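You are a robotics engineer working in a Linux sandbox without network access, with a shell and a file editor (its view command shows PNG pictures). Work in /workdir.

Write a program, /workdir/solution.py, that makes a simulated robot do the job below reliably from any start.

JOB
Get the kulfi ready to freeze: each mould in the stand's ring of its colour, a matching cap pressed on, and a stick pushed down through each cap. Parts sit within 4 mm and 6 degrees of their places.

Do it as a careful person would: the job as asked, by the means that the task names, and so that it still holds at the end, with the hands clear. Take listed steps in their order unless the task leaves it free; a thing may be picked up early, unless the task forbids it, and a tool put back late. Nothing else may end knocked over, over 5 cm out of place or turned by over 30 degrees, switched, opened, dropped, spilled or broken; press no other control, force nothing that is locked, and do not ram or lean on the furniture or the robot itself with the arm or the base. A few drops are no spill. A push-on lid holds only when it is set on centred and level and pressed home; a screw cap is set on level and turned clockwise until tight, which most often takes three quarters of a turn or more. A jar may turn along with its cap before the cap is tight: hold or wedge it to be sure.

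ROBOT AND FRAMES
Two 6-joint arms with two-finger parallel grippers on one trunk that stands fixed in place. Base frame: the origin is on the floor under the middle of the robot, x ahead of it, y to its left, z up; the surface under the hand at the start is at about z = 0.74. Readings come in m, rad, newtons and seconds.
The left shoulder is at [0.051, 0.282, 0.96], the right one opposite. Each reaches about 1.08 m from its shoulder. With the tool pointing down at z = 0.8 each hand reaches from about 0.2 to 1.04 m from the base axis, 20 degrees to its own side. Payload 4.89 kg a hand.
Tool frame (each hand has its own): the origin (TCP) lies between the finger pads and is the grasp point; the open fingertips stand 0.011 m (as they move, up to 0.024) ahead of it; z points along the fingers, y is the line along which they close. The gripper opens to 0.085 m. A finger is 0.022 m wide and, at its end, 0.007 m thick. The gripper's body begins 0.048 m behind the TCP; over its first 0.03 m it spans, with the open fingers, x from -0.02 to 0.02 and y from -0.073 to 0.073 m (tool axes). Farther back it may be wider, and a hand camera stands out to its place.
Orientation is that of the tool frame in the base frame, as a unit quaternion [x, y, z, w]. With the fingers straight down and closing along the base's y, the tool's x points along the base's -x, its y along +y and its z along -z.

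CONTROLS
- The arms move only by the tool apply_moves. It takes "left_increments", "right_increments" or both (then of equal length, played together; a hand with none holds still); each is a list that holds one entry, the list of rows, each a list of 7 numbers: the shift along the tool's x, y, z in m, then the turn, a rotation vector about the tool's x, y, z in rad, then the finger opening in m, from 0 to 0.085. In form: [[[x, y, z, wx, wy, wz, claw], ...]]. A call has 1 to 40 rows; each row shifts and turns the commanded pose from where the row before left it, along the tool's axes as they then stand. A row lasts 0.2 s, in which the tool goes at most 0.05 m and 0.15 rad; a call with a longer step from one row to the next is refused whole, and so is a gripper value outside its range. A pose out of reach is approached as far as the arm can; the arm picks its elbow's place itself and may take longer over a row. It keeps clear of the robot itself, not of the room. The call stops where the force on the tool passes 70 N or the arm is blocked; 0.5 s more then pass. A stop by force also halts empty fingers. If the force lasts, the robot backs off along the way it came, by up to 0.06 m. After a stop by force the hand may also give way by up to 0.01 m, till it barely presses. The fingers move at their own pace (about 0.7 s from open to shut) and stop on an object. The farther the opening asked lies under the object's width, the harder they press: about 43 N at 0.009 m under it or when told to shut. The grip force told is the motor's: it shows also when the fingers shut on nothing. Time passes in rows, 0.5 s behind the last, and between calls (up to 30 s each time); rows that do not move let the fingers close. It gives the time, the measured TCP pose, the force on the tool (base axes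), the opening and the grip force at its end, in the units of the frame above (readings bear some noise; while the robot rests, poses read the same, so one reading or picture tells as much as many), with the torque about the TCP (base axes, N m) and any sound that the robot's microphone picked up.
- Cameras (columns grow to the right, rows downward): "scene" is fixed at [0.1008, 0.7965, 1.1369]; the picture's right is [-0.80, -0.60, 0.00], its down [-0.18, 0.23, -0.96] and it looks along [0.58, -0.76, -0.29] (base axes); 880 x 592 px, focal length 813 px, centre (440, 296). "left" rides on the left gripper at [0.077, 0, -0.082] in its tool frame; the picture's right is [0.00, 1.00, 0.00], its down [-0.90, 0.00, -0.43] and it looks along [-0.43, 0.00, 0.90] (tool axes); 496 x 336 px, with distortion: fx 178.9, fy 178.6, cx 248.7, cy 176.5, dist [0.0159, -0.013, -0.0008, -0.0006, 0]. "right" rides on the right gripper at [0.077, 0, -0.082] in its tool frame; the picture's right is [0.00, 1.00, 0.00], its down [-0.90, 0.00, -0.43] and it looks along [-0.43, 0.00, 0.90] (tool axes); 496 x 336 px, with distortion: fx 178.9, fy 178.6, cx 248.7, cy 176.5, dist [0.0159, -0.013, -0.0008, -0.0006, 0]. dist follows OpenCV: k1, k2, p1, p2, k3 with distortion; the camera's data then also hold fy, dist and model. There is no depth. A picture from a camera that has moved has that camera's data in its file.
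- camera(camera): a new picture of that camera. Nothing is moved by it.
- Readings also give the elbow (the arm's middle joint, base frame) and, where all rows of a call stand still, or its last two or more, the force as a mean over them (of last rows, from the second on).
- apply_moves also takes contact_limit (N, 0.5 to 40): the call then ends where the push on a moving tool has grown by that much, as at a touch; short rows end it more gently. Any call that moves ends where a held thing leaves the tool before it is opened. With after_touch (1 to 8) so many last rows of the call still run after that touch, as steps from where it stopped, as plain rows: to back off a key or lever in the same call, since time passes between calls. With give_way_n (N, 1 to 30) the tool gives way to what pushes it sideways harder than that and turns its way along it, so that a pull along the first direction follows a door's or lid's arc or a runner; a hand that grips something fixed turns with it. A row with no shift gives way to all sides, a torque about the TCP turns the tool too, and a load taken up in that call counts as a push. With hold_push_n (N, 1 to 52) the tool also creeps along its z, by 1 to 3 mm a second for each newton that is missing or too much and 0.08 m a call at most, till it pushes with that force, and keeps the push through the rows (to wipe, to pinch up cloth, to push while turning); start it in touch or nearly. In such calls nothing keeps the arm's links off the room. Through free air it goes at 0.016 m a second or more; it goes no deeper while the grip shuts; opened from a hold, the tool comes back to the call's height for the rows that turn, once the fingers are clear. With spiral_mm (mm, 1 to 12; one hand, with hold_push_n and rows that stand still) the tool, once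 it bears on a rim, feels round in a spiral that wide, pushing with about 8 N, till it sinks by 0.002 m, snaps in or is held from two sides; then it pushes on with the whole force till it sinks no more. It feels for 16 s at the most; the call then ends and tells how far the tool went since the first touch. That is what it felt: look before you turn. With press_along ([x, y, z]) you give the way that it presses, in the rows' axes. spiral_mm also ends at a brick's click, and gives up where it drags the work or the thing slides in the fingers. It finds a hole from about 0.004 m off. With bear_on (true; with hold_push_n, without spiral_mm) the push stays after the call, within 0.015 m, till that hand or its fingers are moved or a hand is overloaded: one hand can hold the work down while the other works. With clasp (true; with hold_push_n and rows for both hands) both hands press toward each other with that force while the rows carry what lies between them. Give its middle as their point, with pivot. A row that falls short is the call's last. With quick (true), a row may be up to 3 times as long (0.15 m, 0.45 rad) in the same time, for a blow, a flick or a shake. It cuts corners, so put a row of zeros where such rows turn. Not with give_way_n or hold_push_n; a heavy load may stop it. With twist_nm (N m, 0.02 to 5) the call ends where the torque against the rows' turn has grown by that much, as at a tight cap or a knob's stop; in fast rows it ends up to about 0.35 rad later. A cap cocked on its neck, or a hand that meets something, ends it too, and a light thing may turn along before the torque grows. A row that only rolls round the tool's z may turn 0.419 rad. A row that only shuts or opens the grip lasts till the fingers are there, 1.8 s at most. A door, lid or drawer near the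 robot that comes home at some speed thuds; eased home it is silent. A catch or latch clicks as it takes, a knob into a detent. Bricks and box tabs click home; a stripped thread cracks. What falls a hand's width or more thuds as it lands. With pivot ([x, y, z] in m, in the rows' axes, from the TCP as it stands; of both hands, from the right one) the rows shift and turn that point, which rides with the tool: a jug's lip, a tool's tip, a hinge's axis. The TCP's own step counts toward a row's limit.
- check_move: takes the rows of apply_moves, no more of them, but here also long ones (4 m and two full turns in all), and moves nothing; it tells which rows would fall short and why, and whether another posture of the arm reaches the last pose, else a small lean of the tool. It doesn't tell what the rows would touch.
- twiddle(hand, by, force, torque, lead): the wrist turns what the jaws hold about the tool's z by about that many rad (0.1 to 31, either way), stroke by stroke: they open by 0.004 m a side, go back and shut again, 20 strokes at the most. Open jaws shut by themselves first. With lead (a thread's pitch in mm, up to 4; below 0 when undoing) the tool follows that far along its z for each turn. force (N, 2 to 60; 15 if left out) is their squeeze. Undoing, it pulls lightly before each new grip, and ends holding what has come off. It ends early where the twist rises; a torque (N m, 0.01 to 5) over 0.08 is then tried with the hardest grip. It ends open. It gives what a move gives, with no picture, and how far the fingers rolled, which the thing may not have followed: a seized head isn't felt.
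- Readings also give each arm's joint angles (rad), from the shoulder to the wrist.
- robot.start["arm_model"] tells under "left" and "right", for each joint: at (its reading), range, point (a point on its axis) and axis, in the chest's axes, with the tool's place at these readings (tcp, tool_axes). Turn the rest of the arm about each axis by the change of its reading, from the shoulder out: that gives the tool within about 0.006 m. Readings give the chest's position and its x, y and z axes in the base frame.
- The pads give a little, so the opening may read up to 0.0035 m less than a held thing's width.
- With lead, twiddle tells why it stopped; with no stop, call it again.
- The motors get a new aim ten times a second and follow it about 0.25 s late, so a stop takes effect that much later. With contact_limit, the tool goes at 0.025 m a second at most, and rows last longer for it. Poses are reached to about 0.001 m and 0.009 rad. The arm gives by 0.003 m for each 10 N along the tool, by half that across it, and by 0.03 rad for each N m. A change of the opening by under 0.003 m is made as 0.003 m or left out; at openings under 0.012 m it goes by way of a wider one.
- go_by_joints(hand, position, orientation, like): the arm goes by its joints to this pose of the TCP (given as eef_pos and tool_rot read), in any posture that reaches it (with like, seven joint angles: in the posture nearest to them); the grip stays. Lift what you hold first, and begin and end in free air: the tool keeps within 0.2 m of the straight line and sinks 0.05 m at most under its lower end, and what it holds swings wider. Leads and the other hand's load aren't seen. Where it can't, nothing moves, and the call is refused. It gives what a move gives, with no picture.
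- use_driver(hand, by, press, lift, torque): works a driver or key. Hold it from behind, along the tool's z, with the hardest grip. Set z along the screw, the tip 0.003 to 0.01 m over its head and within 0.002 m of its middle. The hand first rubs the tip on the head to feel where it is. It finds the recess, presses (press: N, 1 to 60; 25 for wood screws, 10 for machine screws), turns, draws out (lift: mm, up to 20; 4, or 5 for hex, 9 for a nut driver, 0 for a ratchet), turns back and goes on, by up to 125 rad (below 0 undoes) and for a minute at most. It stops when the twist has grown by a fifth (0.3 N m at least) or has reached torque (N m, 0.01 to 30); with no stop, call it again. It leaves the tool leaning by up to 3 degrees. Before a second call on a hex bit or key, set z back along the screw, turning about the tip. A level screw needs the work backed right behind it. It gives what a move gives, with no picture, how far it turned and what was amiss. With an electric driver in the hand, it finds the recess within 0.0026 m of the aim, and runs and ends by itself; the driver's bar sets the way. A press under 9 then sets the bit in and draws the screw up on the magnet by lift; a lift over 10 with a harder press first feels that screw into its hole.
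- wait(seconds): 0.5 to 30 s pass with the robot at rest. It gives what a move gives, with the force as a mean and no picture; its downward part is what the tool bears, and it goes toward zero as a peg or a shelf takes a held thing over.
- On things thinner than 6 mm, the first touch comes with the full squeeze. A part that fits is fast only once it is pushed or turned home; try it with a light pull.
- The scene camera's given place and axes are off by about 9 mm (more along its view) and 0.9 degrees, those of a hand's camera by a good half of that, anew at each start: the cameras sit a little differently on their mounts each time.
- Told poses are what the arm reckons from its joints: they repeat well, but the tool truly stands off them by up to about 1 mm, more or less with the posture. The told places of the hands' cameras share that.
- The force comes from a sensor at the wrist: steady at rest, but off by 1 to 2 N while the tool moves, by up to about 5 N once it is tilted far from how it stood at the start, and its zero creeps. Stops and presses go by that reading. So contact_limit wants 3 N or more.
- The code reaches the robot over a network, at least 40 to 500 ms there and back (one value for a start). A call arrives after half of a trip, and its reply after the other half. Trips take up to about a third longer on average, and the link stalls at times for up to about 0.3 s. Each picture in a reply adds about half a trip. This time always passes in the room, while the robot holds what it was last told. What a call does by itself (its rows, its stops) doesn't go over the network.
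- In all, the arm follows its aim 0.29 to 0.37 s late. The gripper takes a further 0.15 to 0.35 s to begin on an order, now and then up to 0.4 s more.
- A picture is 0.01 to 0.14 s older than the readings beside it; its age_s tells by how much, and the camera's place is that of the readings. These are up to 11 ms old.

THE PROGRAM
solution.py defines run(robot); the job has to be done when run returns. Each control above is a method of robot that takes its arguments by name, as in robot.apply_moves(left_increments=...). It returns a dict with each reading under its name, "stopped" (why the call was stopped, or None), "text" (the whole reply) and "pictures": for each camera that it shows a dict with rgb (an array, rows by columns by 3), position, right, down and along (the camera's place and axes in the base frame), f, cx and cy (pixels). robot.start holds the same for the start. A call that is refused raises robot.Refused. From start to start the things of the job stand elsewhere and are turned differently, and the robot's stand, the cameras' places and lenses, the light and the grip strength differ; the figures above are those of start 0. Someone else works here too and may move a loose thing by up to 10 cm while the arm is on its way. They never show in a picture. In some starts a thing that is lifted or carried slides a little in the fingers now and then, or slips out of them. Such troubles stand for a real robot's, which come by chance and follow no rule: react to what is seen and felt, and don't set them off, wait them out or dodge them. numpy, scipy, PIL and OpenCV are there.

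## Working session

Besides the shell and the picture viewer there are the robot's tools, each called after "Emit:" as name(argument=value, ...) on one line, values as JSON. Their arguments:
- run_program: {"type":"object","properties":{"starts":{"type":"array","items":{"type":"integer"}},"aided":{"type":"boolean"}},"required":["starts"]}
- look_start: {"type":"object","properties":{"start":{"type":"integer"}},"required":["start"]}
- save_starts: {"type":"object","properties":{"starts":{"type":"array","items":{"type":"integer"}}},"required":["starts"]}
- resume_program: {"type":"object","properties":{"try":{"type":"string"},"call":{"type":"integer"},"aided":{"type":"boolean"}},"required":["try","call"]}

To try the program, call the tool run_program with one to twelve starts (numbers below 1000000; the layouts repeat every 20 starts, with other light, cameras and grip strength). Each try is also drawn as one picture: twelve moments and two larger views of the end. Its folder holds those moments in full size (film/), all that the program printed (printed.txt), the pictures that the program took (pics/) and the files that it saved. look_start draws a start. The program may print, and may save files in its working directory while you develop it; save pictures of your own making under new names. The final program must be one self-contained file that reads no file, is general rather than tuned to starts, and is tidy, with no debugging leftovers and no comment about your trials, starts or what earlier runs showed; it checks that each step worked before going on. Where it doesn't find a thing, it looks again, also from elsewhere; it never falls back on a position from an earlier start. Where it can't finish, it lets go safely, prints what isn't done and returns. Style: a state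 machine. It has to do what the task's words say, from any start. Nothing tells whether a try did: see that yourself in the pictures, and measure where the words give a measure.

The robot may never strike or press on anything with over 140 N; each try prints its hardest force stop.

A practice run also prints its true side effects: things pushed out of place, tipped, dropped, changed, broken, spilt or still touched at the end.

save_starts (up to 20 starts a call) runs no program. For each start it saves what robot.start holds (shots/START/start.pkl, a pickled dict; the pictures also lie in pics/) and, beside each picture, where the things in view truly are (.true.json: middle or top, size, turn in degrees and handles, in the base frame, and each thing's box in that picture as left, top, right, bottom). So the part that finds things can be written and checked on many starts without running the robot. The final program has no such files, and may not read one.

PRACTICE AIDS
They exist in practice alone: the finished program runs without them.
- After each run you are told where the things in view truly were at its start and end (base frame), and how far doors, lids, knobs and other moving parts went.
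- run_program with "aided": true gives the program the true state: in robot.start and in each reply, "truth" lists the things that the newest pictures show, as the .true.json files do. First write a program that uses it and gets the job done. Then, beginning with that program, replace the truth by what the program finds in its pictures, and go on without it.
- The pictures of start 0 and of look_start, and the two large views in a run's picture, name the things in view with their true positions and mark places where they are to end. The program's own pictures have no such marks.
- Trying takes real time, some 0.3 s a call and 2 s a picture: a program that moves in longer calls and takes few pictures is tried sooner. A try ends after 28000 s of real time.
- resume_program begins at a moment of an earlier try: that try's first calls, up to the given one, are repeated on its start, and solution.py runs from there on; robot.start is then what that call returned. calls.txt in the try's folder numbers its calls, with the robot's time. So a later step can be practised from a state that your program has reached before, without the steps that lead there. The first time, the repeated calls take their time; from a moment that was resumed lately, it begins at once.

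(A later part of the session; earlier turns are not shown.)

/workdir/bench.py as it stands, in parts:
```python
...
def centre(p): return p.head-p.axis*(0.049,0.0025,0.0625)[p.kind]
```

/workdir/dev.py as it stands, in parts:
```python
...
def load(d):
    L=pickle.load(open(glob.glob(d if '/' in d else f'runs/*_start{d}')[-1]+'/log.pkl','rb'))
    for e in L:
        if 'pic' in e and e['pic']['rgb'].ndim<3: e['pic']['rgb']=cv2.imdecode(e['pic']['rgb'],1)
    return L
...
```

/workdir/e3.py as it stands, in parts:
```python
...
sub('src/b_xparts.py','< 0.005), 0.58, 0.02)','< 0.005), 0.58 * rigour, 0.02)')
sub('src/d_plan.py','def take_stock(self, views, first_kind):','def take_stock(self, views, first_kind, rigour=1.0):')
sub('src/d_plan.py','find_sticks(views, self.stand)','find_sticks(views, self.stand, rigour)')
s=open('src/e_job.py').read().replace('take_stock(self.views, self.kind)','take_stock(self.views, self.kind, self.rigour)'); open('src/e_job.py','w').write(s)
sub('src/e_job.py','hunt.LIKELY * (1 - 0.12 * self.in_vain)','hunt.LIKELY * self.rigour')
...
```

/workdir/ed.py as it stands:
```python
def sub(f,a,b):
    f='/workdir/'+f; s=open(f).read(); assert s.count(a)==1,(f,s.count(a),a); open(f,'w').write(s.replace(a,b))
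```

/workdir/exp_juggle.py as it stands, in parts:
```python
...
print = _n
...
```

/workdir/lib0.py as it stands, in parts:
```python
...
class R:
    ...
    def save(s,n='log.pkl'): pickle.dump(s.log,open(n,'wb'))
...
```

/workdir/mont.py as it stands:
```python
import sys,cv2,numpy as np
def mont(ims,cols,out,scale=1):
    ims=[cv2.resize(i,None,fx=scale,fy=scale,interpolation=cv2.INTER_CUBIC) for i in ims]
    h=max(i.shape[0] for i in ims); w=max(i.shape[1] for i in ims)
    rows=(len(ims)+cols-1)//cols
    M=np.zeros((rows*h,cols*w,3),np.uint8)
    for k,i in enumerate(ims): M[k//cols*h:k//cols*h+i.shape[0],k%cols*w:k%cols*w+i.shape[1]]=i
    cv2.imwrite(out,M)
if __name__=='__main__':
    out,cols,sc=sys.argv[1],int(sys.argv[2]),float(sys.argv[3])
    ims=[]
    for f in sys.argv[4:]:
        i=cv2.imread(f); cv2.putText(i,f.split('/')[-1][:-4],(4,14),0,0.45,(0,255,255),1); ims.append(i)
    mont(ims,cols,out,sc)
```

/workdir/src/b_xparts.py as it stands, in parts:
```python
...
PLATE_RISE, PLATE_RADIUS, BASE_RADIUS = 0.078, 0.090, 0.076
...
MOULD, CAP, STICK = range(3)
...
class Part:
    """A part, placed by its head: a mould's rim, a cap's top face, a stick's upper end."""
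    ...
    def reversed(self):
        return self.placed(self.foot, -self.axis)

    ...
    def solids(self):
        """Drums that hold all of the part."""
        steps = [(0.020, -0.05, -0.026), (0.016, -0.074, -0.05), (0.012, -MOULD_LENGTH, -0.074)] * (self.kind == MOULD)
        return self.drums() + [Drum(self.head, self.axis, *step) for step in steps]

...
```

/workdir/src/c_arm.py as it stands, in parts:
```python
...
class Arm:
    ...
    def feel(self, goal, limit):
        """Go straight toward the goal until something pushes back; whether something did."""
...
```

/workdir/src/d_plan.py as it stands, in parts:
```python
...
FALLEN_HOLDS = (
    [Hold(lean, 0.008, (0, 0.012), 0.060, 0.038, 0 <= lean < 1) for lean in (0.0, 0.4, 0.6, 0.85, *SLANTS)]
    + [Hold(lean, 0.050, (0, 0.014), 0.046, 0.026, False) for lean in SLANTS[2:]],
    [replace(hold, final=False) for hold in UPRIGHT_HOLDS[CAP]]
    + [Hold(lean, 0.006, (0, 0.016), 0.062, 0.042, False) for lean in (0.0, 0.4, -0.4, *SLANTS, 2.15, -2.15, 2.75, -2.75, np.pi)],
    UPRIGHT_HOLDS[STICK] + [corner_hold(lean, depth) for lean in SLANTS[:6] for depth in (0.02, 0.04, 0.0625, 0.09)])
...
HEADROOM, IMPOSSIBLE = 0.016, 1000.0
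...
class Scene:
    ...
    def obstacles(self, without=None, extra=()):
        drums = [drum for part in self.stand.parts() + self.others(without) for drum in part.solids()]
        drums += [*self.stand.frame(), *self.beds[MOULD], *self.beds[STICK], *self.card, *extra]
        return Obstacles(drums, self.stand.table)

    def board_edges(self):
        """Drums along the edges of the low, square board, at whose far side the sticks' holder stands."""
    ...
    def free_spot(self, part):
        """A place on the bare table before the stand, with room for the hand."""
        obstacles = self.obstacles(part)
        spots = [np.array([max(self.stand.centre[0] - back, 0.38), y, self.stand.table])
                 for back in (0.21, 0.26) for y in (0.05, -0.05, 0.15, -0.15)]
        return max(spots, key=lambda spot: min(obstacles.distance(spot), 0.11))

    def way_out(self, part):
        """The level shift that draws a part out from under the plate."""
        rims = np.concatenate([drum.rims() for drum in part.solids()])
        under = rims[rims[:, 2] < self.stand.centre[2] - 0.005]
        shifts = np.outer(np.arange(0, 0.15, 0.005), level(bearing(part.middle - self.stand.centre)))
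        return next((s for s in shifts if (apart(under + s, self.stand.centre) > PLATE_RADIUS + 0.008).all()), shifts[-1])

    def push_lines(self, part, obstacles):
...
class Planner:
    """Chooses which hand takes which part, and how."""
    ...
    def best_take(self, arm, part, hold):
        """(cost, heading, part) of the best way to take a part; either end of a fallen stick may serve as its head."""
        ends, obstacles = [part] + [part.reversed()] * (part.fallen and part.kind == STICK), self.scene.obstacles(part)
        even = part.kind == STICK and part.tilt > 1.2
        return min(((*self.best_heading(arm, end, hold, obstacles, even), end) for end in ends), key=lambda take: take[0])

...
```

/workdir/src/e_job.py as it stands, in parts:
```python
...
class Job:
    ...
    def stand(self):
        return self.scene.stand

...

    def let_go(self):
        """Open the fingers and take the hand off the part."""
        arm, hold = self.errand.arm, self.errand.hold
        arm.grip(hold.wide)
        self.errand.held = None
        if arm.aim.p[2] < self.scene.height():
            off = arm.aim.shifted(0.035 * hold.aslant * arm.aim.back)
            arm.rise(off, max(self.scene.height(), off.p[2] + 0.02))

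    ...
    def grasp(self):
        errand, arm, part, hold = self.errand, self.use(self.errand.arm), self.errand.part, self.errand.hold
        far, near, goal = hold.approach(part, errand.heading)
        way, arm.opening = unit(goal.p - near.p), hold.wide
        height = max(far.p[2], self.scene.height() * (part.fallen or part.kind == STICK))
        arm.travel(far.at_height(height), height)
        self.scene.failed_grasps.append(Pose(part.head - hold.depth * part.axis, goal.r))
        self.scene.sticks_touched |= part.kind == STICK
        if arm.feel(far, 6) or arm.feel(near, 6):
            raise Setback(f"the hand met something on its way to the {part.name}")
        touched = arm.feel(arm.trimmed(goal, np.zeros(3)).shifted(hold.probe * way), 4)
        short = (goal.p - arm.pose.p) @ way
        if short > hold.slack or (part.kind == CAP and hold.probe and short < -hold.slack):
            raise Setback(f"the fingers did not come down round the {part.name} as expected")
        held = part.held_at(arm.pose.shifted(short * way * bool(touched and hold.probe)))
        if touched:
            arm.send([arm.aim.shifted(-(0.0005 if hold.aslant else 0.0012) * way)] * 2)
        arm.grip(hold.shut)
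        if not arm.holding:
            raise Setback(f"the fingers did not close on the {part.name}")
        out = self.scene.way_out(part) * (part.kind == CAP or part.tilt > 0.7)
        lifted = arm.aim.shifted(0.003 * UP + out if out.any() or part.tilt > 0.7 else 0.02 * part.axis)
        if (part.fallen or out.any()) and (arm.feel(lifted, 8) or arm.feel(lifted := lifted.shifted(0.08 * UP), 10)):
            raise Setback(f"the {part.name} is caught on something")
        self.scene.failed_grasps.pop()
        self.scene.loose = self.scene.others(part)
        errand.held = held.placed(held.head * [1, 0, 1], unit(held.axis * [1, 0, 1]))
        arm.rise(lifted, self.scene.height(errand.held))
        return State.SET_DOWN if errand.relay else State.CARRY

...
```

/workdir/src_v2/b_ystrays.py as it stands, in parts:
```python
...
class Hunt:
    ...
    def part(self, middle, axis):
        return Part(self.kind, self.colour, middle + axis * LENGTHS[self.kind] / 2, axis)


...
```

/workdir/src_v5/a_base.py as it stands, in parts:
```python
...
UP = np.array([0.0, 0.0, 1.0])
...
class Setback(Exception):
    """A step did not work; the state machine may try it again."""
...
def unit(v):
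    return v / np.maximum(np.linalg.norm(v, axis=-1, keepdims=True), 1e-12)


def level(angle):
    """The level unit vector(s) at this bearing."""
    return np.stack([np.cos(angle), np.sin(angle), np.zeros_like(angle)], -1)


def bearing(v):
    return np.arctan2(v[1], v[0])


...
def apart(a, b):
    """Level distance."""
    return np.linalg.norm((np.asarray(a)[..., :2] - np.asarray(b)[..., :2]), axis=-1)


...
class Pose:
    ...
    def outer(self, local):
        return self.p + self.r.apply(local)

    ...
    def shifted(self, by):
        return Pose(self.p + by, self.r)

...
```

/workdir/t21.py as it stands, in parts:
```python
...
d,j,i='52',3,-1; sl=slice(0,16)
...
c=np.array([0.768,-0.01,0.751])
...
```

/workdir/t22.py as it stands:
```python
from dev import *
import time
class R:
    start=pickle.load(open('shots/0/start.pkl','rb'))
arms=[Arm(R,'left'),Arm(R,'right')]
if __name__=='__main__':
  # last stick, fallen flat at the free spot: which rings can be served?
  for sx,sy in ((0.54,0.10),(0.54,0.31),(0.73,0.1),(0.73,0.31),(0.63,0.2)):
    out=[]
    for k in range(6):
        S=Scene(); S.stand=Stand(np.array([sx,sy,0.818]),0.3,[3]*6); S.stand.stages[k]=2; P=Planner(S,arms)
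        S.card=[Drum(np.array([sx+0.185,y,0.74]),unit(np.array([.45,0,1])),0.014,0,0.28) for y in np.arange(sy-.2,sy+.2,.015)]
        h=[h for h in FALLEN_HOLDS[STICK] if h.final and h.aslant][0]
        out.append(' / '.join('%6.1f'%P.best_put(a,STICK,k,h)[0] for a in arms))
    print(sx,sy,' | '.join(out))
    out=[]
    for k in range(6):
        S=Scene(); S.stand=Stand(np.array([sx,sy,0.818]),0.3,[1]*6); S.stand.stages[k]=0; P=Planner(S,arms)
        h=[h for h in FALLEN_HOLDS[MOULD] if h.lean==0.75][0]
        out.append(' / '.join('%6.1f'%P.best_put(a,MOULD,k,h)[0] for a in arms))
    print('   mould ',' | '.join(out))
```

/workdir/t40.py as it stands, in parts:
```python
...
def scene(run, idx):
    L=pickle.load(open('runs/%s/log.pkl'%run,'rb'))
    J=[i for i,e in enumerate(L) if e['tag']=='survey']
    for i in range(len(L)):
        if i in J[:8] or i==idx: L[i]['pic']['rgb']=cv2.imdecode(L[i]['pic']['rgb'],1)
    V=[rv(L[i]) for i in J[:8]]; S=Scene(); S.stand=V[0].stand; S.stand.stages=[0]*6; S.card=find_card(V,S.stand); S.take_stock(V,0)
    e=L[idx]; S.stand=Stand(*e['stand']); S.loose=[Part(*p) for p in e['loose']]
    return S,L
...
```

```bash
cd /workdir; sed -n 448,470p runs/021_start101/log.txt | cut -c1-260; python3 - <<'E'
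from dev import *
L=pickle.load(open('runs/021_start101/log.pkl','rb'))
for i in range(144,152):
    e=L[i]; print(i,e['tag'],[ (t['name'],t['centre']) for t in e['truth'] if 'board' in t['name'] or 'stand' in t['name']])
print(L[0].keys())
E
sed -n 470,492p runs/021_start101/calls.txt | cut -c1-200
```

```text
  look 148 left [0.7011 0.0768 0.9188]
    fit_stand sup 0.88/339 [0.5795 0.239  0.8185] d [-0.0 0.0 0.1] 0.0
    find 
        0.61 pink mould mid [0.573 0.166 0.761] axis [0.19 0.94 0.28] tilt 74 FALLEN err [-0.2 2.0 0.9] ttilt 74
    enter pink mould mid [0.573 0.166 0.761] axis [0.19 0.94 0.28] tilt 74 FALLEN err [-0.2 2.0 0.9] ttilt 74
STUDY t 1197 call 474
CHOOSE t 1197 call 474
    choose right pink mould mid [0.573 0.166 0.761] axis [0.19 0.94 0.28] tilt 74 FALLEN err [-0.2 2.0 0.9] ttilt 74 ring 0 lean 2 depth 0.05 shut 0.026 RELAY back [-0.133  -0.6423  0.7548]
GRASP t 1197 call 474
    feel False [0.5655 0.1295 0.812 ] left [0.2 -0.2 1.0] F [ 0.8  0.1 -0.7]
    feel False [0.5703 0.152  0.7857] left [0.4 -0.2 1.1] F [ 1.1 -0.5 -0.8]
    trimmed [-0.4 0.2 0.0]
    feel False [0.5709 0.1565 0.7728] left [0.5 0.2 1.6] F [ 1.4 -0.1 -0.5]
    grip 0.026 0.0339 40.3
    feel False [0.5633 0.0785 0.7761] left [0.2 1.9 1.9] F [ 0.4  2.1 -0.7]
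    feel False [0.5628 0.0781 0.8546] left [-0.3 1.5 0.4] F [ 0.8  0.4 -2. ]
SET_DOWN t 1243 call 485
    aim_at pink mould mid [0.38  0.15  0.773] axis [ 0.    0.99 -0.1 ] tilt 96 FALLEN  back [-0.     -0.3163  0.9487]
    SLIP from [0.38   0.1456 0.9463] at [0.3798 0.1448 0.8219] to [0.38   0.1456 0.7741] thud 1252
slip at [0.38  0.145 0.822]
!! Setback('the part slipped out of the right hand')
set_down: the part slipped out of the right hand
RECOVER t 1252 call 487
144 study [('round kulfi stand', [0.58, 0.239, 0.79])]
145 study [('round kulfi stand', [0.58, 0.239, 0.79])]
146 study [('round kulfi stand', [0.58, 0.239, 0.79])]
147 study [('round kulfi stand', [0.58, 0.239, 0.79])]
148 study [('round kulfi stand', [0.58, 0.239, 0.79])]
149 locate [('round kulfi stand', [0.58, 0.239, 0.79])]
150 check [('round kulfi stand', [0.58, 0.239, 0.79])]
151 check [('round kulfi stand', [0.58, 0.239, 0.79])]
dict_keys(['tag', 'cam', 'pic', 'truth', 'p', 'q', 'w', 't', 'mount', 'balance', 'stand', 'part', 'held', 'ring', 'loose'])
470 1191.0 s camera
471 1194.9 s apply_moves
472 1195.1 s camera
473 1197.2 s apply_moves
474 1197.3 s camera
475 1205.1 s apply_moves
476 1206.3 s apply_moves
477 1210.9 s apply_moves
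478 1219.2 s apply_moves
479 1222.3 s apply_moves
480 1224.1 s apply_moves
481 1226.6 s apply_moves
482 1232.8 s apply_moves
483 1239.1 s apply_moves
484 1241.7 s apply_moves
485 1242.9 s apply_moves
486 1245.5 s apply_moves
487 1251.7 s apply_moves
488 1253.1 s apply_moves
489 1255.7 s apply_moves
490 1260.3 s apply_moves
491 1263.3 s apply_moves
492 1264.5 s apply_moves
```

```bash
cd /workdir; python3 - <<'E'
from dev import *
for s in ('101','107'):
    L=pickle.load(open('runs/021_start%s/log.pkl'%s,'rb'))
    last={}
    for i,e in enumerate(L):
        for t in e['truth'] or []:
            if 'cap' in t['name'] or 'board' in t['name']:
                k=t['name']; c=np.array(t['centre'])
                if k in last and np.linalg.norm(c-last[k][1])>0.004 and 'board' in k: print(s,k,last[k][0],i,e['tag'],last[k][1],c)
                last[k]=(i,c)
    print(s,{t['name'] for e in L for t in e['truth'] or []})
E
tail -n 12 runs/021_start107/printed.txt | cut -c1-600
```

```text
101 {'orange kulfi mould', 'green kulfi mould', 'pink kulfi mould', 'green kulfi cap', 'orange kulfi cap', 'pink kulfi cap', 'kulfi stick', 'round kulfi stand'}
107 {'orange kulfi mould', 'green kulfi mould', 'pink kulfi mould', 'green kulfi cap', 'orange kulfi cap', 'pink kulfi cap', 'kulfi stick', 'round kulfi stand'}
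mould 4 drops
```

```bash
cd /workdir; python3 - <<'E'
from dev import *
for s in ('107',):
    L=pickle.load(open('runs/021_start%s/log.pkl'%s,'rb'))
    last=None
    for i,e in enumerate(L):
        S=[t['centre'] for t in e['truth'] or [] if 'stick' in t['name']]
        C=[(t['name'][:3],t['centre']) for t in e['truth'] or [] if 'cap' in t['name']]
        if S:
            m=max(S,key=lambda c:c[1])
            if last is None or np.linalg.norm(np.array(m)-last)>0.002: print(i,e['tag'],round(e['t']),len(S),m,C)
            last=np.array(m)
E
grep -n "look 1[0-9][0-9] \|look 9[0-9] " runs/021_start107/log.txt | head -0; sed -n 305,360p runs/021_start107/log.txt | cut -c1-200
```

```text
0 locate 5 6 [0.677, 0.056, 0.81] [('gre', [0.498, -0.116, 0.758]), ('ora', [0.63, 0.045, 0.758]), ('pin', [0.515, -0.036, 0.758])]
    aim_at pink mould mid [0.44  0.198 0.795] axis [ 0.18 -0.44  0.88] tilt 29 FALLEN  back [-0.579  -0.5755  0.5776]
    feel True [0.4426 0.174  0.8461] left [1.0 0.8 7.8] F [-1.5  0.3 -0.1]
    grip 0.06 0.0598 0
    DROP pink mould at [0.44  0.198 0.795] bearing -153 840.9
STUDY t 840.9 call 324
  look 107 left [0.4447 0.2465 0.9195]
  look 108 left [0.4875 0.2099 0.9197]
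  look 109 left [0.4716 0.1812 0.9199]
  look 110 left [0.4168 0.1955 0.9186]
  look 111 left [0.4812 0.1936 0.9191]
  look 112 left [0.5641 0.1505 0.919 ]
    fit_stand sup 0.88/309 [0.5494 0.2236 0.8184] d [-0.1 0.3 0.1] -0.0
    find 
        0.49 pink mould mid [0.543 0.167 0.762] axis [ 0.35 -0.93  0.11] tilt 84 FALLEN err [-1.2 1.8 2.1] ttilt 82
    enter pink mould mid [0.543 0.167 0.762] axis [ 0.35 -0.93  0.11] tilt 84 FALLEN err [-1.2 1.8 2.1] ttilt 82
STUDY t 865.7 call 338
CHOOSE t 865.7 call 338
    best_nudge right pink mould mid [0.543 0.167 0.762] axis [ 0.35 -0.93  0.11] tilt 84 FALLEN err [-1.2 1.8 2.1] ttilt 82 way [0.    0.002 0.   ] start [0.527 0.096 0.766] back [-0.71 -0.04  0.7 ]
    DROP nudge forced r 0.05725 takeable True
    best_nudge left pink mould mid [0.543 0.167 0.762] axis [ 0.35 -0.93  0.11] tilt 84 FALLEN err [-1.2 1.8 2.1] ttilt 82 way [ 0.064 -0.029  0.   ] start [0.501 0.146 0.765] back [-0.62 -0.45  0.64]
NUDGE t 865.7 call 338
    feel False [0.4751 0.129  0.7899] left [-0.6 0.6 -0.9] F [-0.8 -0.5  0.8]
    feel False [0.4955 0.1434 0.7684] left [-1.4 -0.3 -0.7] F [-0.9 -0.4  0.8]
    feel False [0.4997 0.1465 0.7644] left [-0.9 0.1 -0.9] F [-1.2 -0.9  1.1]
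    feel False [0.5622 0.1181 0.7642] left [-2.1 0.7 -1.1] F [-0.7 -1.5  0.4]
STUDY t 898.4 call 345
  look 113 left [0.5943 0.1725 0.9198]
  look 114 left [0.5657 0.172  0.9196]
  look 115 left [0.5541 0.1484 0.9197]
  look 116 left [0.5685 0.1247 0.9194]
  look 117 left [0.633  0.1216 0.9196]
  look 118 left [0.7051 0.0837 0.9192]
    fit_stand sup 0.88/340 [0.5496 0.2231 0.8183] d [0.2 -0.5 -0.0] -0.0
    find 
        0.65 pink mould mid [0.571 0.161 0.762] axis [ 0.87 -0.48  0.11] tilt 84 FALLEN err [-0.7 0.2 1.5] ttilt 83 
        0.00 pink mould mid [0.605 0.118 0.992] axis [ 0.4  -0.09 -0.91] tilt 156 FALLEN 
    enter pink mould mid [0.571 0.161 0.762] axis [ 0.87 -0.48  0.11] tilt 84 FALLEN err [-0.7 0.2 1.5] ttilt 83
STUDY t 918.2 call 357
CHOOSE t 918.2 call 357
    choose left pink mould mid [0.571 0.161 0.762] axis [ 0.87 -0.48  0.11] tilt 84 FALLEN err [-0.7 0.2 1.5] ttilt 83 ring 3 lean 0.85 depth 0.008 shut 0.038  back [ 0.5981 -0.1094  0.7939]
GRASP t 918.2 call 357
    feel False [0.6367 0.1413 0.8176] left [1.2 1.1 0.8] F [-1.4 -0.8  2.4]
    feel False [0.6155 0.1453 0.7901] left [0.9 1.3 1.1] F [-0.8 -1.2  2.6]
    trimmed [-0.9 -1.3 0.0]
    feel False [0.6147 0.1401 0.7766] left [1.5 1.3 1.0] F [-0.2 -0.2  2.4]
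    grip 0.038 0.0432 19.7
    feel False [0.6394 0.0699 0.7802] left [1.3 1.8 1.6] F [-0.7  0.1  2.1]
    feel False [0.6402 0.0687 0.8611] left [2.1 0.6 2.5] F [-0.2 -0.7  0.4]
CARRY t 956.8 call 366
    ALL DROPS DONE
SET_DOWN t 956.8 call 366
    aim_at pink mould mid [ 0.38  -0.05   0.768] axis [ 0.   -0.98  0.21] tilt 78 FALLEN  back [ 0.     -0.4917  0.8708]
    feel True [ 0.3793 -0.0955  0.7796] left [-0.7 0.9 5.3] F [-0.2 -1.   0. ]
    grip 0.06 0.0605 0.2
PARK t 975.9 call 371
Not done: pink ring 1 has no mould; green ring 2 has no mould; orange ring 3 has no mould; pink ring 4 has no mould; green ring 5 has no mould; orange ring 6 has no mould
```

```bash
cd /workdir; python3 - <<'E'
from ed import sub
sub('src/e_job.py','''        out = self.scene.way_out(part) * (part.kind == CAP or part.tilt > 0.7)
        lifted = arm.aim.shifted(0.003 * UP + out if out.any() or part.tilt > 0.7 else 0.02 * part.axis)
        if (part.fallen or out.any()) and (arm.feel(lifted, 8) or arm.feel(lifted := lifted.shifted(0.08 * UP), 10)):
            raise Setback(f"the {part.name} is caught on something")
        self.scene.failed_grasps.pop()
''','''        lifted = self.ease_out(part)
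        self.scene.failed_grasps.pop()
''')
sub('src/e_job.py','''    def let_go(self):
''','''    def ease_out(self, part):
        """Free a part that was just gripped from what is around it; the pose from which it can go straight up."""
        arm, legs = self.errand.arm, self.scene.way_out(part)
        if not legs and not part.fallen:
            return arm.aim.shifted(0.02 * part.axis)
        legs = legs or [0.003 * UP if part.tilt > 0.7 else 0.02 * part.axis]
        for shift in [*legs, 0.08 * UP]:
            if arm.feel(arm.aim.shifted(shift), 8):
                raise Setback(f"the {part.name} is caught on something")
        return arm.aim

    def let_go(self):
''')
sub('src/d_plan.py','''        """The level shift that draws a part out from under the plate."""
        rims = np.concatenate([drum.rims() for drum in part.solids()])
        under = rims[rims[:, 2] < self.stand.centre[2] - 0.005]
        shifts = np.outer(np.arange(0, 0.15, 0.005), level(bearing(part.middle - self.stand.centre)))
        return next((s for s in shifts if (apart(under + s, self.stand.centre) > PLATE_RADIUS + 0.008).all()), shifts[-1])
''','''        """The shifts that draw a part out from under the plate; the first rises so that it passes over the board."""
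        rims = np.concatenate([drum.rims() for drum in part.solids()])
        under, way = rims[rims[:, 2] < self.stand.centre[2] - 0.005], level(bearing(part.middle - self.stand.centre))
        length = next((length for length in np.arange(0, 0.15, 0.005)
                       if (apart(under + length * way, self.stand.centre) > PLATE_RADIUS + 0.008).all()), 0.15)
        if length == 0 or (part.kind != CAP and part.tilt <= 0.7):
            return []
        return [min(length, 0.02) * (way + 0.6 * UP)] + [(length - 0.02) * way] * int(length > 0.021)
''')
sub('src/d_plan.py','''        obstacles = self.obstacles(part)
        spots = [''','''        obstacles = self.obstacles(part, self.board_edges())
        spots = [''')
E
grep -n "way_out\|free_spot" *.py src/*.py | grep -v "^solution" | cut -c1-160; sed -n 1,200p src/b_xparts.py
```

```text
src/d_plan.py:171:    def free_spot(self, part):
src/d_plan.py:178:    def way_out(self, part):
src/d_plan.py:263:        spot, obstacles, rests = self.scene.free_spot(part) + 0.006 * UP, self.scene.obstacles(part), []
src/d_plan.py:290:            if wanted and (part.fallen or (part.kind == CAP and apart(part.head, self.scene.free_spot(part)) > 0.12)):
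src/e_job.py:254:        arm, legs = self.errand.arm, self.scene.way_out(part)


# ------------------------------------------------------------------ the stand

TABLE_HEIGHT = 0.74
PLATE_RISE, PLATE_RADIUS, BASE_RADIUS = 0.078, 0.090, 0.076
RING_PITCH, RING_RADIUS, HOLE_RADIUS = 0.062, 0.0272, 0.0205
MOULD_RADIUS, MOULD_LENGTH, RIM_RISE = 0.022, 0.098, 0.026
FLANGE_RADIUS, FLANGE_TOP, FLANGE_FOOT = 0.0244, -0.024, -0.026
CAP_RADIUS, CAP_SKIRT, CAP_SEAT = 0.0238, 0.0125, 0.0025
BOSS_RADIUS, BORE_RADIUS, BOSS_HEIGHT = 0.007, 0.005, 0.0078
STICK_RADIUS, STICK_LENGTH, STICK_PROUD = 0.003, 0.125, 0.047
HOLDER_FLOOR, HOLDER_TOP, HOLDER_PITCH = 0.008, 0.038, 0.036
BOARD_REACH, HOLDER_SETBACK = 0.117, 0.086
EMPTY, FILLED, CAPPED, FINISHED = range(4)
MOULD, CAP, STICK = range(3)
KINDS, LENGTHS = ("mould", "cap", "stick"), (MOULD_LENGTH, CAP_SKIRT, STICK_LENGTH)
USUAL_HEIGHTS = (PLATE_RISE + RIM_RISE, 0.019, HOLDER_FLOOR + STICK_LENGTH)


@dataclass
class Stand:
    """The plate's middle, the bearing of the first ring, and how far each ring has got."""
    centre: np.ndarray
    angle: float
    stages: list = field(default_factory=lambda: [EMPTY] * 6)

    @property
    def table(self):
        return self.centre[2] - PLATE_RISE

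    def rings(self):
        return self.centre + RING_PITCH * level(self.angle + np.arange(6) * np.pi / 3)

    def moved(self, values):
        return Stand(np.array(values[:3]), float(values[3]), self.stages)

    def load(self, k):
        """The drums that stand in ring k."""
        rim = self.rings()[k] + RIM_RISE * UP
        boss = CAP_SEAT + BOSS_HEIGHT
        return [Drum(rim, UP, MOULD_RADIUS, -RIM_RISE, 0), Drum(rim, UP, CAP_RADIUS, CAP_SEAT - CAP_SKIRT, CAP_SEAT),
                Drum(rim, UP, STICK_RADIUS + 0.001, 0, boss + STICK_PROUD)][:self.stages[k]]

    def screens(self):
        """The drums by which the stand hides what lies around it."""
        return [Drum(self.centre, UP, PLATE_RADIUS, -PLATE_RISE, 0)] + [d for k in range(6) for d in self.load(k)]

    def frame(self):
        """The drums that make up the stand itself."""
        return [Drum(self.centre, UP, PLATE_RADIUS, -0.004, 0), Drum(self.centre, UP, 0.01, -PLATE_RISE, 0.023),
                Drum(self.centre, UP, BASE_RADIUS, -PLATE_RISE, 0.005 - PLATE_RISE)]

    def backdrop(self, colour):
        """Drums that cover the rings of this colour."""
        return [Drum(ring, UP, RING_RADIUS + 0.001, -0.002, 0.001) for ring in self.rings()[colour::3]]

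    def parts(self):
        return [self.seated(kind, k) for k, stage in enumerate(self.stages) for kind in range(stage)]

    def seated(self, kind, k):
        """A part as it sits when it is home in ring k."""
        rise = RIM_RISE + (0, CAP_SEAT, CAP_SEAT + BOSS_HEIGHT + STICK_PROUD)[kind]
        return Part(kind, None if kind == STICK else k % 3, self.rings()[k] + rise * UP, UP)

    def shape(self):
        plate = Drum(self.centre, UP, PLATE_RADIUS, -0.004, 0)
        contours, drums = [Contour(circle(self.centre, UP, PLATE_RADIUS, 72), None, (plate,))], []
        for k, ring in enumerate(self.rings()):
            drums += self.load(k)
            contours.append(Contour(circle(ring, UP, RING_RADIUS), k % 3))
        return contours, drums


def fit_stand(view, stand, height_leeway, reaches, screens=()):
    fit = fit_outlines([view], lambda values, _: stand.moved(values).shape(), [*stand.centre, stand.angle],
                       np.array([0.01, 0.01, height_leeway, 0.1]), reaches, screens)
    return stand.moved(fit.values), fit


def find_stand(view, stand, height_leeway=0.0002, screens=()):
    """The stand as this view shows it, wherever it is, or None."""
    grid = Grid()
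    low, seen = grid.lay(view, view.tints, stand.centre[2])
    rings = grid.ring_mean(low, seen, HOLE_RADIUS - 0.002, RING_RADIUS + 0.002)[0]
    loads = grid.ring_mean(*grid.lay(view, view.tints, stand.centre[2] + 0.02), 0, MOULD_RADIUS)[0]
    white = grid.ring_mean(low, seen, 0, 0.032)[0][..., WHITE]
    angles = stand.angle + np.radians(np.arange(-90, 90, 6))
    scores = np.zeros((len(angles), *white.shape), np.float32)
    for score, angle in zip(scores, angles):
        for k, stage in enumerate(stand.stages):
            shift = np.round(RING_PITCH * level(angle + k * np.pi / 3)[:2] / grid.pitch).astype(int)
            response = np.minimum((rings if stage == EMPTY else loads)[..., k % 3], 0.7)
            score += np.roll(response, -shift, (0, 1)) * (0.4 + 0.6 * white) / 4.2
    for _, xy in grid.peaks(scores.max(0), 0.25, 0.03)[:3]:
        angle = angles[scores[:, apart(grid.xy, xy) == 0].argmax()]
        found, fit = fit_stand(view, stand.moved([*xy, stand.centre[2], angle]), height_leeway, (6, 4, 3, 2), screens)
        if fit.support > 0.6 and fit.count > 120:
            return found
    return None


def solve_mount(arm, views, stand):
    """Measure how the camera sits on the hand from views of the stand; the stand, or None."""
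    sights = [(view, find_stand(view, stand, 0.01)) for view in views]
    sights = [(view, view.project(seen.rings()), seen) for view, seen in sights if seen]
    if len(sights) < len(views) - 1:
        return None
    leeway = np.array([0.006, 0.006, 0.012, 0.012, 0.012, 0.012, 0.05, 0.05, 0.0003, 0.3])
    guess = np.array([*np.zeros(6), *sights[-1][2].centre[:2], stand.centre[2], sights[-1][2].angle])

    def model(values, view):
        view.remount(values[:6])
        return stand.moved(values[6:])

    def misses(values):
        gaps = [view.project(model(values, view).rings()) - pixels for view, pixels, _ in sights]
        return np.concatenate([*np.reshape(gaps, (len(gaps), -1)), 0.3 * (values - guess) / leeway])

    rough = least_squares(misses, guess, x_scale=leeway)
    if abs(rough.fun).max() > 2.5:
        return None
    fit = fit_outlines(views, lambda values, view: model(values, view).shape(), rough.x, leeway, (2, 1.5))
    if fit.support < 0.7:
        return None
    arm.mount, stand = fit.values[:6], stand.moved(fit.values[6:])
    plate = np.median([view.sample(view.raw, view.project(circle(stand.centre, UP, 0.025))) for view in views], (0, 1))
    arm.balance = plate.mean() / plate
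    return stand


# ------------------------------------------------------------------ the loose parts

@dataclass(frozen=True, eq=False)
class Part:
    """A part, placed by its head: a mould's rim, a cap's top face, a stick's upper end."""
    kind: int
    colour: int
    head: np.ndarray
    axis: np.ndarray
    fallen: bool = False

    @property
    def name(self):
        return "stick" if self.kind == STICK else f"{COLOURS[self.colour]} {KINDS[self.kind]}"

    @property
    def foot(self):
        return self.head - LENGTHS[self.kind] * self.axis

    @property
    def middle(self):
        return (self.head + self.foot) / 2

    @property
    def tilt(self):
        return np.arccos(np.clip(self.axis[2], -1, 1))

    @property
    def lowest(self):
        return min(drum.rims()[:, 2].min() for drum in self.solids())

    def placed(self, head, axis):
        return replace(self, head=head, axis=axis)

    def reversed(self):
        return self.placed(self.foot, -self.axis)

    def held_at(self, pose):
        """From the base frame to the frame of a tool at this pose."""
        return self.placed(pose.inner(self.head), pose.r.inv().apply(self.axis))

    def carried_to(self, pose):
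        """From the frame of a tool at this pose to the base frame."""
        return self.placed(pose.outer(self.head), pose.r.apply(self.axis))

    def drums(self):
        sizes = {MOULD: [(MOULD_RADIUS - 0.0005, FLANGE_TOP, 0), (FLANGE_RADIUS, FLANGE_FOOT, FLANGE_TOP)],
                 CAP: [(CAP_RADIUS, -CAP_SKIRT, 0), (BOSS_RADIUS, 0, BOSS_HEIGHT)],
                 STICK: [(STICK_RADIUS, -STICK_LENGTH, 0)]}[self.kind]
        return [Drum(self.head, self.axis, *size) for size in sizes]

    def solids(self):
        """Drums that hold all of the part."""
        steps = [(0.020, -0.05, -0.026), (0.016, -0.074, -0.05), (0.012, -MOULD_LENGTH, -0.074)] * (self.kind == MOULD)
        return self.drums() + [Drum(self.head, self.axis, *step) for step in steps]

    def screens(self):
        """The drums by which the part hides other things, with some margin."""
        return [drum.grown(0.003) for drum in self.solids()]

    def shape(self, backdrop=()):
        """The outline of a mould or cap, save where it lies against a backdrop of its own colour."""
        drums = self.drums()
        body, own = drums[0], [*drums, *backdrop]
        edges = [(0, body.radius)]
        edges += [(FLANGE_TOP, FLANGE_RADIUS), (FLANGE_FOOT, FLANGE_RADIUS)] if self.kind == MOULD else [(body.low, body.radius)]
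        contours = [Contour(circle(self.head + h * self.axis, self.axis, r), self.colour, own) for h, r in edges]
        if self.kind == CAP:
            contours.append(Contour(circle(self.head + BOSS_HEIGHT * self.axis, self.axis, BORE_RADIUS, 24)))
```

```bash
cd /workdir; sed -n 116,150p runs/021_start103/log.txt | cut -c1-230; sed -n 190,203p runs/021_start103/log.txt | cut -c1-230;  ls runs/021_start103/pics | tail -n 12
```

```text
    search TRUTH stick [0.563, 0.053, 0.743] 90; green cap [0.491, -0.204, 0.755] 13;
STUDY t 256.2 call 133
  look 56 left [0.5911 0.0864 0.9189]
  look 57 left [0.5506 0.0912 0.9197]
  look 58 left [0.529  0.0605 0.9192]
  look 59 left [0.5459 0.0233 0.9192]
  look 60 left [0.6145 0.0218 0.9192]
  look 61 left [ 0.6479 -0.0028  0.919 ]
    fit_stand sup 0.90/341 [0.5441 0.1535 0.8186] d [-0.1 -0.8 0.1] 0.0
    find 
        0.96 stick mid [0.572 0.056 0.746] axis [ 0.95  0.3  -0.04] tilt 92 FALLEN err [9.1 3.0 2.6] ttilt 90 
        0.47 stick mid [0.584 0.048 0.855] axis [-0.91  0.02  0.42] tilt 65 FALLEN  
        0.44 stick mid [0.573 0.042 0.806] axis [0.65 0.12 0.75] tilt 42 FALLEN  
        0.25 stick mid [0.5   0.045 0.849] axis [0.02 1.   0.02] tilt 89 FALLEN 
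    enter stick mid [0.572 0.056 0.746] axis [-0.95 -0.3   0.04] tilt 88 FALLEN err [9.1 3.0 2.6] ttilt 90
STUDY t 307.3 call 146
CHOOSE t 307.3 call 146
    choose left stick mid [0.572 0.056 0.746] axis [-0.95 -0.3   0.04] tilt 88 FALLEN err [9.1 3.0 2.6] ttilt 90 ring 5 lean 0.75 depth 0.02 shut 0  back [-0.6682 -0.2141  0.7125]
GRASP t 307.3 call 146
    feel False [0.4994 0.0322 0.8093] left [-0.8 -0.8 0.3] F [ 2.5 -0.6  0.8]
    feel False [0.5224 0.0393 0.7841] left [-1.1 -1.1 0.1] F [ 1.8 -1.1  0.3]
    trimmed [1.1 1.1 0.0]
    feel True [0.5227 0.0405 0.7723] left [-0.9 -0.8 14.2] F [ 2.3 -0.1  1.2]
    grip 0 0 33
!! Setback('the fingers did not close on the stick')
grasp: the fingers did not close on the stick
RECOVER t 339 call 152
    grip 0.016 0.0161 0.1
LOCATE t 343.8 call 154
  look 62 left [0.5858 0.2    1.0303]
    fit_stand sup 0.88/351 [0.5442 0.1544 0.8185] d [0.2 -1.6 -0.1] 0.0
SURVEY t 349.6 call 156
  look 63 left [0.471 0.151 1.03 ]
  look 64 left [0.6333 0.1511 1.0303]
  look 65 left [0.6331 0.3913 1.0304]
        0.33 stick mid [0.64  0.006 0.797] axis [-0.42 -0.36  0.83] tilt 33 FALLEN  
        0.29 stick mid [0.495 0.079 0.794] axis [-0.57  0.06  0.82] tilt 35 FALLEN 
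    enter stick mid [0.572 0.056 0.745] axis [-0.95 -0.31  0.04] tilt 88 FALLEN err [9.1 3.4 2.5] ttilt 90
STUDY t 451.9 call 202
CHOOSE t 451.9 call 202
    choose right stick mid [0.572 0.056 0.745] axis [-0.95 -0.31  0.04] tilt 88 FALLEN err [9.1 3.4 2.5] ttilt 90 ring 0 lean -0.75 depth 0.02 shut 0 RELAY back [-0.6667 -0.2177  0.7129]
GRASP t 451.9 call 202
    feel False [0.4999 0.0333 0.8104] left [-0.4 0.3 1.5] F [-1.1 -1.4 -0.3]
    feel False [0.5221 0.0406 0.7852] left [-1.6 0.0 1.2] F [-0.9 -1.3 -0.2]
    trimmed [1.6 -0.0 0.0]
    feel True [0.5233 0.041  0.7725] left [-0.9 0.8 14.5] F [-0.2 -1.3 -0.2]
    grip 0 0 32.9
!! Setback('the fingers did not close on the stick')
grasp: the fingers did not close on the stick
293_left.json
293_left.png
295_left.json
295_left.png
297_left.json
297_left.png
299_left.json
299_left.png
302_left.json
302_left.png
304_left.json
304_left.png
```

```bash
cd /workdir; python3 - <<'E'
from dev import *
from PIL import Image
L=pickle.load(open('runs/021_start103/log.pkl','rb'))
ims=[]
for i in (56,57,58,59,60,61):
    p=L[i]['pic']
    rgb=p['rgb'] if isinstance(p,dict) else p
    if not isinstance(rgb,np.ndarray):
        print(type(rgb)); rgb=cv2.imdecode(np.frombuffer(rgb,np.uint8),1)
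    ims.append(rgb)
im=np.vstack([np.hstack(ims[:3]),np.hstack(ims[3:])])
Image.fromarray(im).save('/tmp/v103.png')
E
```

```text
Traceback (most recent call last):
  File "<stdin>", line 11, in <module>
ValueError: all the input array dimensions except for the concatenation axis must match exactly, but along dimension 1, the array at index 0 has size 743607 and the array at index 1 has size 733410
```

View /tmp/v103.png

```text
The path /tmp/v103.png does not exist. Please provide a valid path.
```

```bash
cd /workdir; python3 - <<'E'
from dev import *
from PIL import Image
L=pickle.load(open('runs/021_start103/log.pkl','rb'))
ims=[]
for i in (56,57,58,59,60,61):
    p=L[i]['pic']
    ims.append(cv2.imdecode(np.asarray(p['rgb']).ravel(),1))
im=np.vstack([np.hstack(ims[:3]),np.hstack(ims[3:])])
Image.fromarray(im).save('/tmp/v103.png')
E
```

```text
(no output)
```

View /tmp/v103.png

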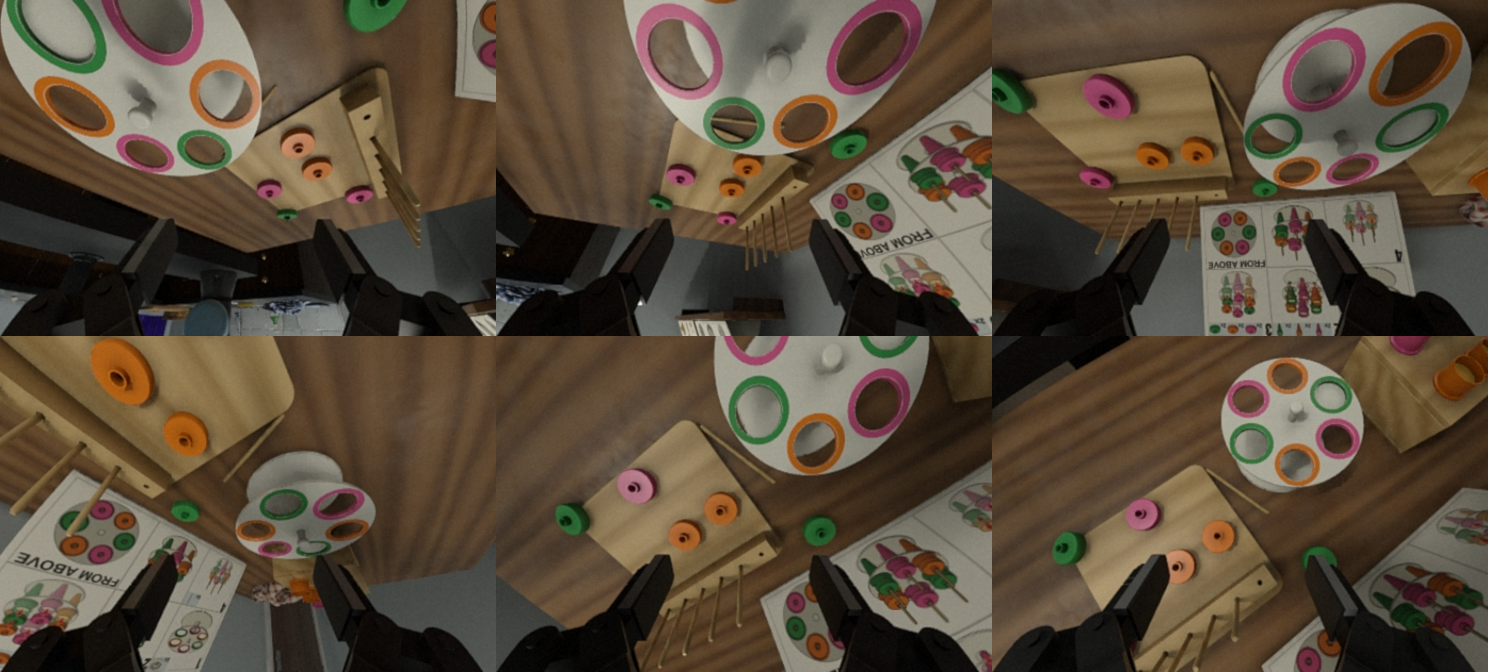

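```bash
cd /workdir; python3 - <<'E'
from ed import sub
sub('src/d_plan.py','''        ends, obstacles = [part] + [part.reversed()] * (part.fallen and part.kind == STICK), self.scene.obstacles(part)
        even =''','''        ends = [part] + [part.reversed()] * (part.fallen and part.kind == STICK)
        obstacles = self.scene.obstacles(part, self.scene.board_edges() if part.fallen else ())
        even =''')
E
./build.sh dev; sed -n 1,60p t45.py
```

```text
2082 solution.py
from t42 import *
import t40
def show(tag,S,p):
    t=time.time(); n=Planner(S,arms).best_nudge([p])
    out=(tag,'r %.3f'%apart(p.middle,S.stand.centre),'b %4.0f'%np.degrees(bearing(p.middle-S.stand.centre)),'ax %4.0f'%np.degrees(bearing(p.axis)))
    if n:
        q=p.placed(p.head+n.shift-0.012*unit(n.shift),p.axis); S.loose=S.others(p)+[q]; P=Planner(S,arms)
        ok=any(P.best_take(a,q,h)[0]<IMPOSSIBLE for h in FALLEN_HOLDS[p.kind] for a in arms)
        out+=(n.arm.side,'way %4.0f'%np.degrees(bearing(n.shift)),'%.2f lever %.3f'%(np.linalg.norm(n.shift),np.cross(n.start.outer([0,0,0.02])-p.middle,unit(n.shift))[2]),'back',np.round(n.start.back,2),'z %.3f'%n.start.p[2],'THEN OK' if ok else 'still not')
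    print(*out,'%.0fs'%(time.time()-t),flush=True)
for kind in map(int,sys.argv[1:]):
    if kind==0:
        for run,idx in (('019_start89',72),('019_start93',70)):
            S,L=t40.scene(run,idx); show(run,S,[p for p in S.loose if p.fallen][0])
    r=pickle.load(open('cov%d.pkl'%kind,'rb'))
    for i in r[r[:,2]==0,0].astype(int):
        S,p,k=sample(kind,np.random.default_rng(i)); show((kind,int(i)),S,p)
```

```bash
cd /workdir; cat t40.py | head -30; cat t42.py | head -50; cat > t47.py <<'E'
from t42 import *
import t40
S,L=t40.scene('021_start103',61)
p=[p for p in S.loose if p.fallen]
print(len(p))
if not p:
    ax=unit(np.array([0.95,0.3,-0.04])); p=[Part(STICK,None,np.array([0.572,0.056,0.746])+0.0625*ax,ax,True)]; S.loose+=p
p=p[0]
print([np.round(d.origin,3) for d in S.board_edges()])
P=Planner(S,arms)
for h in FALLEN_HOLDS[STICK]:
    for a in arms:
        c,hd,end=P.best_take(a,p,h)
        if c<IMPOSSIBLE: print(a.side,h.lean,h.depth,round(c,2),np.round(end.head,3))
E
python3 t47.py
```

```text
from t22 import *
def scene(run, idx):
    L=pickle.load(open('runs/%s/log.pkl'%run,'rb'))
    J=[i for i,e in enumerate(L) if e['tag']=='survey']
    for i in range(len(L)):
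        if i in J[:8] or i==idx: L[i]['pic']['rgb']=cv2.imdecode(L[i]['pic']['rgb'],1)
    V=[rv(L[i]) for i in J[:8]]; S=Scene(); S.stand=V[0].stand; S.stand.stages=[0]*6; S.card=find_card(V,S.stand); S.take_stock(V,0)
    e=L[idx]; S.stand=Stand(*e['stand']); S.loose=[Part(*p) for p in e['loose']]
    return S,L
if __name__=='__main__':
  for run,idx in (('019_start89',72),('019_start93',None)):
    if idx is None:
        L=pickle.load(open('runs/%s/log.pkl'%run,'rb')); idx=[i for i,e in enumerate(L) if any(p[4] for p in e['loose']) and sum(e['stand'][2])==5][0]
    S,L=scene(run,idx); P=Planner(S,arms); part=[p for p in S.loose if p.fallen][0]
    print(run,idx,S.stand.centre,S.stand.stages,part.middle,part.axis, apart(part.middle,S.stand.centre))
    O=S.obstacles(part)
    for hold in FALLEN_HOLDS[0]:
        best=(-9,)
        for arm in arms:
            for h in np.radians(np.arange(-180,180,15))+bearing(part.axis):
                far,near,pose=hold.approach(part,h)
                if pose.back[2]<np.cos(STEEPEST[0]): continue
                if arm.spare(pose)<0: continue
                shifts = [0.005 * unit(near.p - pose.p), near.p - pose.p, *(far.p - pose.p + np.outer(np.arange(7) * 0.02, UP))]
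                m,r=arm.spheres(pose,hold.wide); room=O.room(m+np.array(shifts)[:,None],r)
                best=max(best,(room.min(),arm.side,round(np.degrees(h-bearing(part.axis))),np.unravel_index(room.argmin(),room.shape),np.round(pose.back,2).tolist()))
        print(hold.lean,hold.depth,best)
from t22 import *
LAY=pickle.load(open('layouts.pkl','rb'))
def sample(kind,rng,rmax=0.16):
    while True:
        l=LAY[rng.choice(list(LAY))]; S=Scene(); done=rng.integers(0,6); st=np.array([kind]*6); st[rng.permutation(6)[:done]]+=1
        S.stand=Stand(*l['stand'],list(st)); S.card=[Drum(*c) for c in l['card']]; S.beds={k:[Drum(*c) for c in v] for k,v in l['beds'].items()}
        k=rng.choice([k for k in range(6) if st[k]==kind]); col=None if kind==2 else k%3
        S.loose=[Part(*p) for p in l['loose'] if p[0]>kind]
        for c in ([None] if kind==2 else range(3)):
            S.loose+=[Part(*p) for p in l['loose'] if p[0]==kind and p[1]==c][:S.lack(kind,c)-(c==col)]
        b=rng.uniform(-np.pi,np.pi); t=np.radians([78,rng.choice([0,180]),90][kind]); ax=np.cos(t)*UP+np.sin(t)*level(b)
        mid=S.stand.centre+rng.uniform(0.08,rmax)*level(rng.uniform(-np.pi,np.pi)); mid[2]=0.74+(0.017,0.0063+0.0078*(t>1),0.003)[kind]
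        p=Part(kind,col,mid+ax*LENGTHS[kind]/2,ax,True)
        pts=np.concatenate([d.rims() for d in p.drums()]+[np.linspace(p.head,p.foot,9)]); pts[:,2]=np.minimum(pts[:,2],0.745)
        if S.obstacles().distance(pts).min()>0.002: S.loose.append(p); return S,p,k
if __name__=='__main__':
    kind=int(sys.argv[1]); res=[]
    for i in range(int(sys.argv[2])):
        S,p,k=sample(kind,np.random.default_rng(i)); P=Planner(S,arms)
        ok=any(P.best_take(a,p,h)[0]<IMPOSSIBLE for h in FALLEN_HOLDS[kind] for a in arms)
        res.append((i,apart(p.middle,S.stand.centre),ok))
    r=np.array(res,float); pickle.dump(r,open('cov%d.pkl'%kind,'wb'))
    for lo,hi in ((0.08,0.1),(0.1,0.115),(0.115,0.13),(0.13,0.16)):
        m=(r[:,1]>=lo)&(r[:,1]<hi); print(kind,lo,hi,int(r[m,2].sum()),'/',m.sum())
0
[array([0.605, 0.028, 0.744]), array([ 0.488, -0.089,  0.744]), array([ 0.605, -0.206,  0.744]), array([ 0.722, -0.089,  0.744])]
left 0.75 0.02 3.78 [0.512 0.037 0.749]
right 0.75 0.02 4.03 [0.512 0.037 0.749]
left -0.75 0.02 3.48 [0.512 0.037 0.749]
right -0.75 0.02 3.41 [0.512 0.037 0.749]
```

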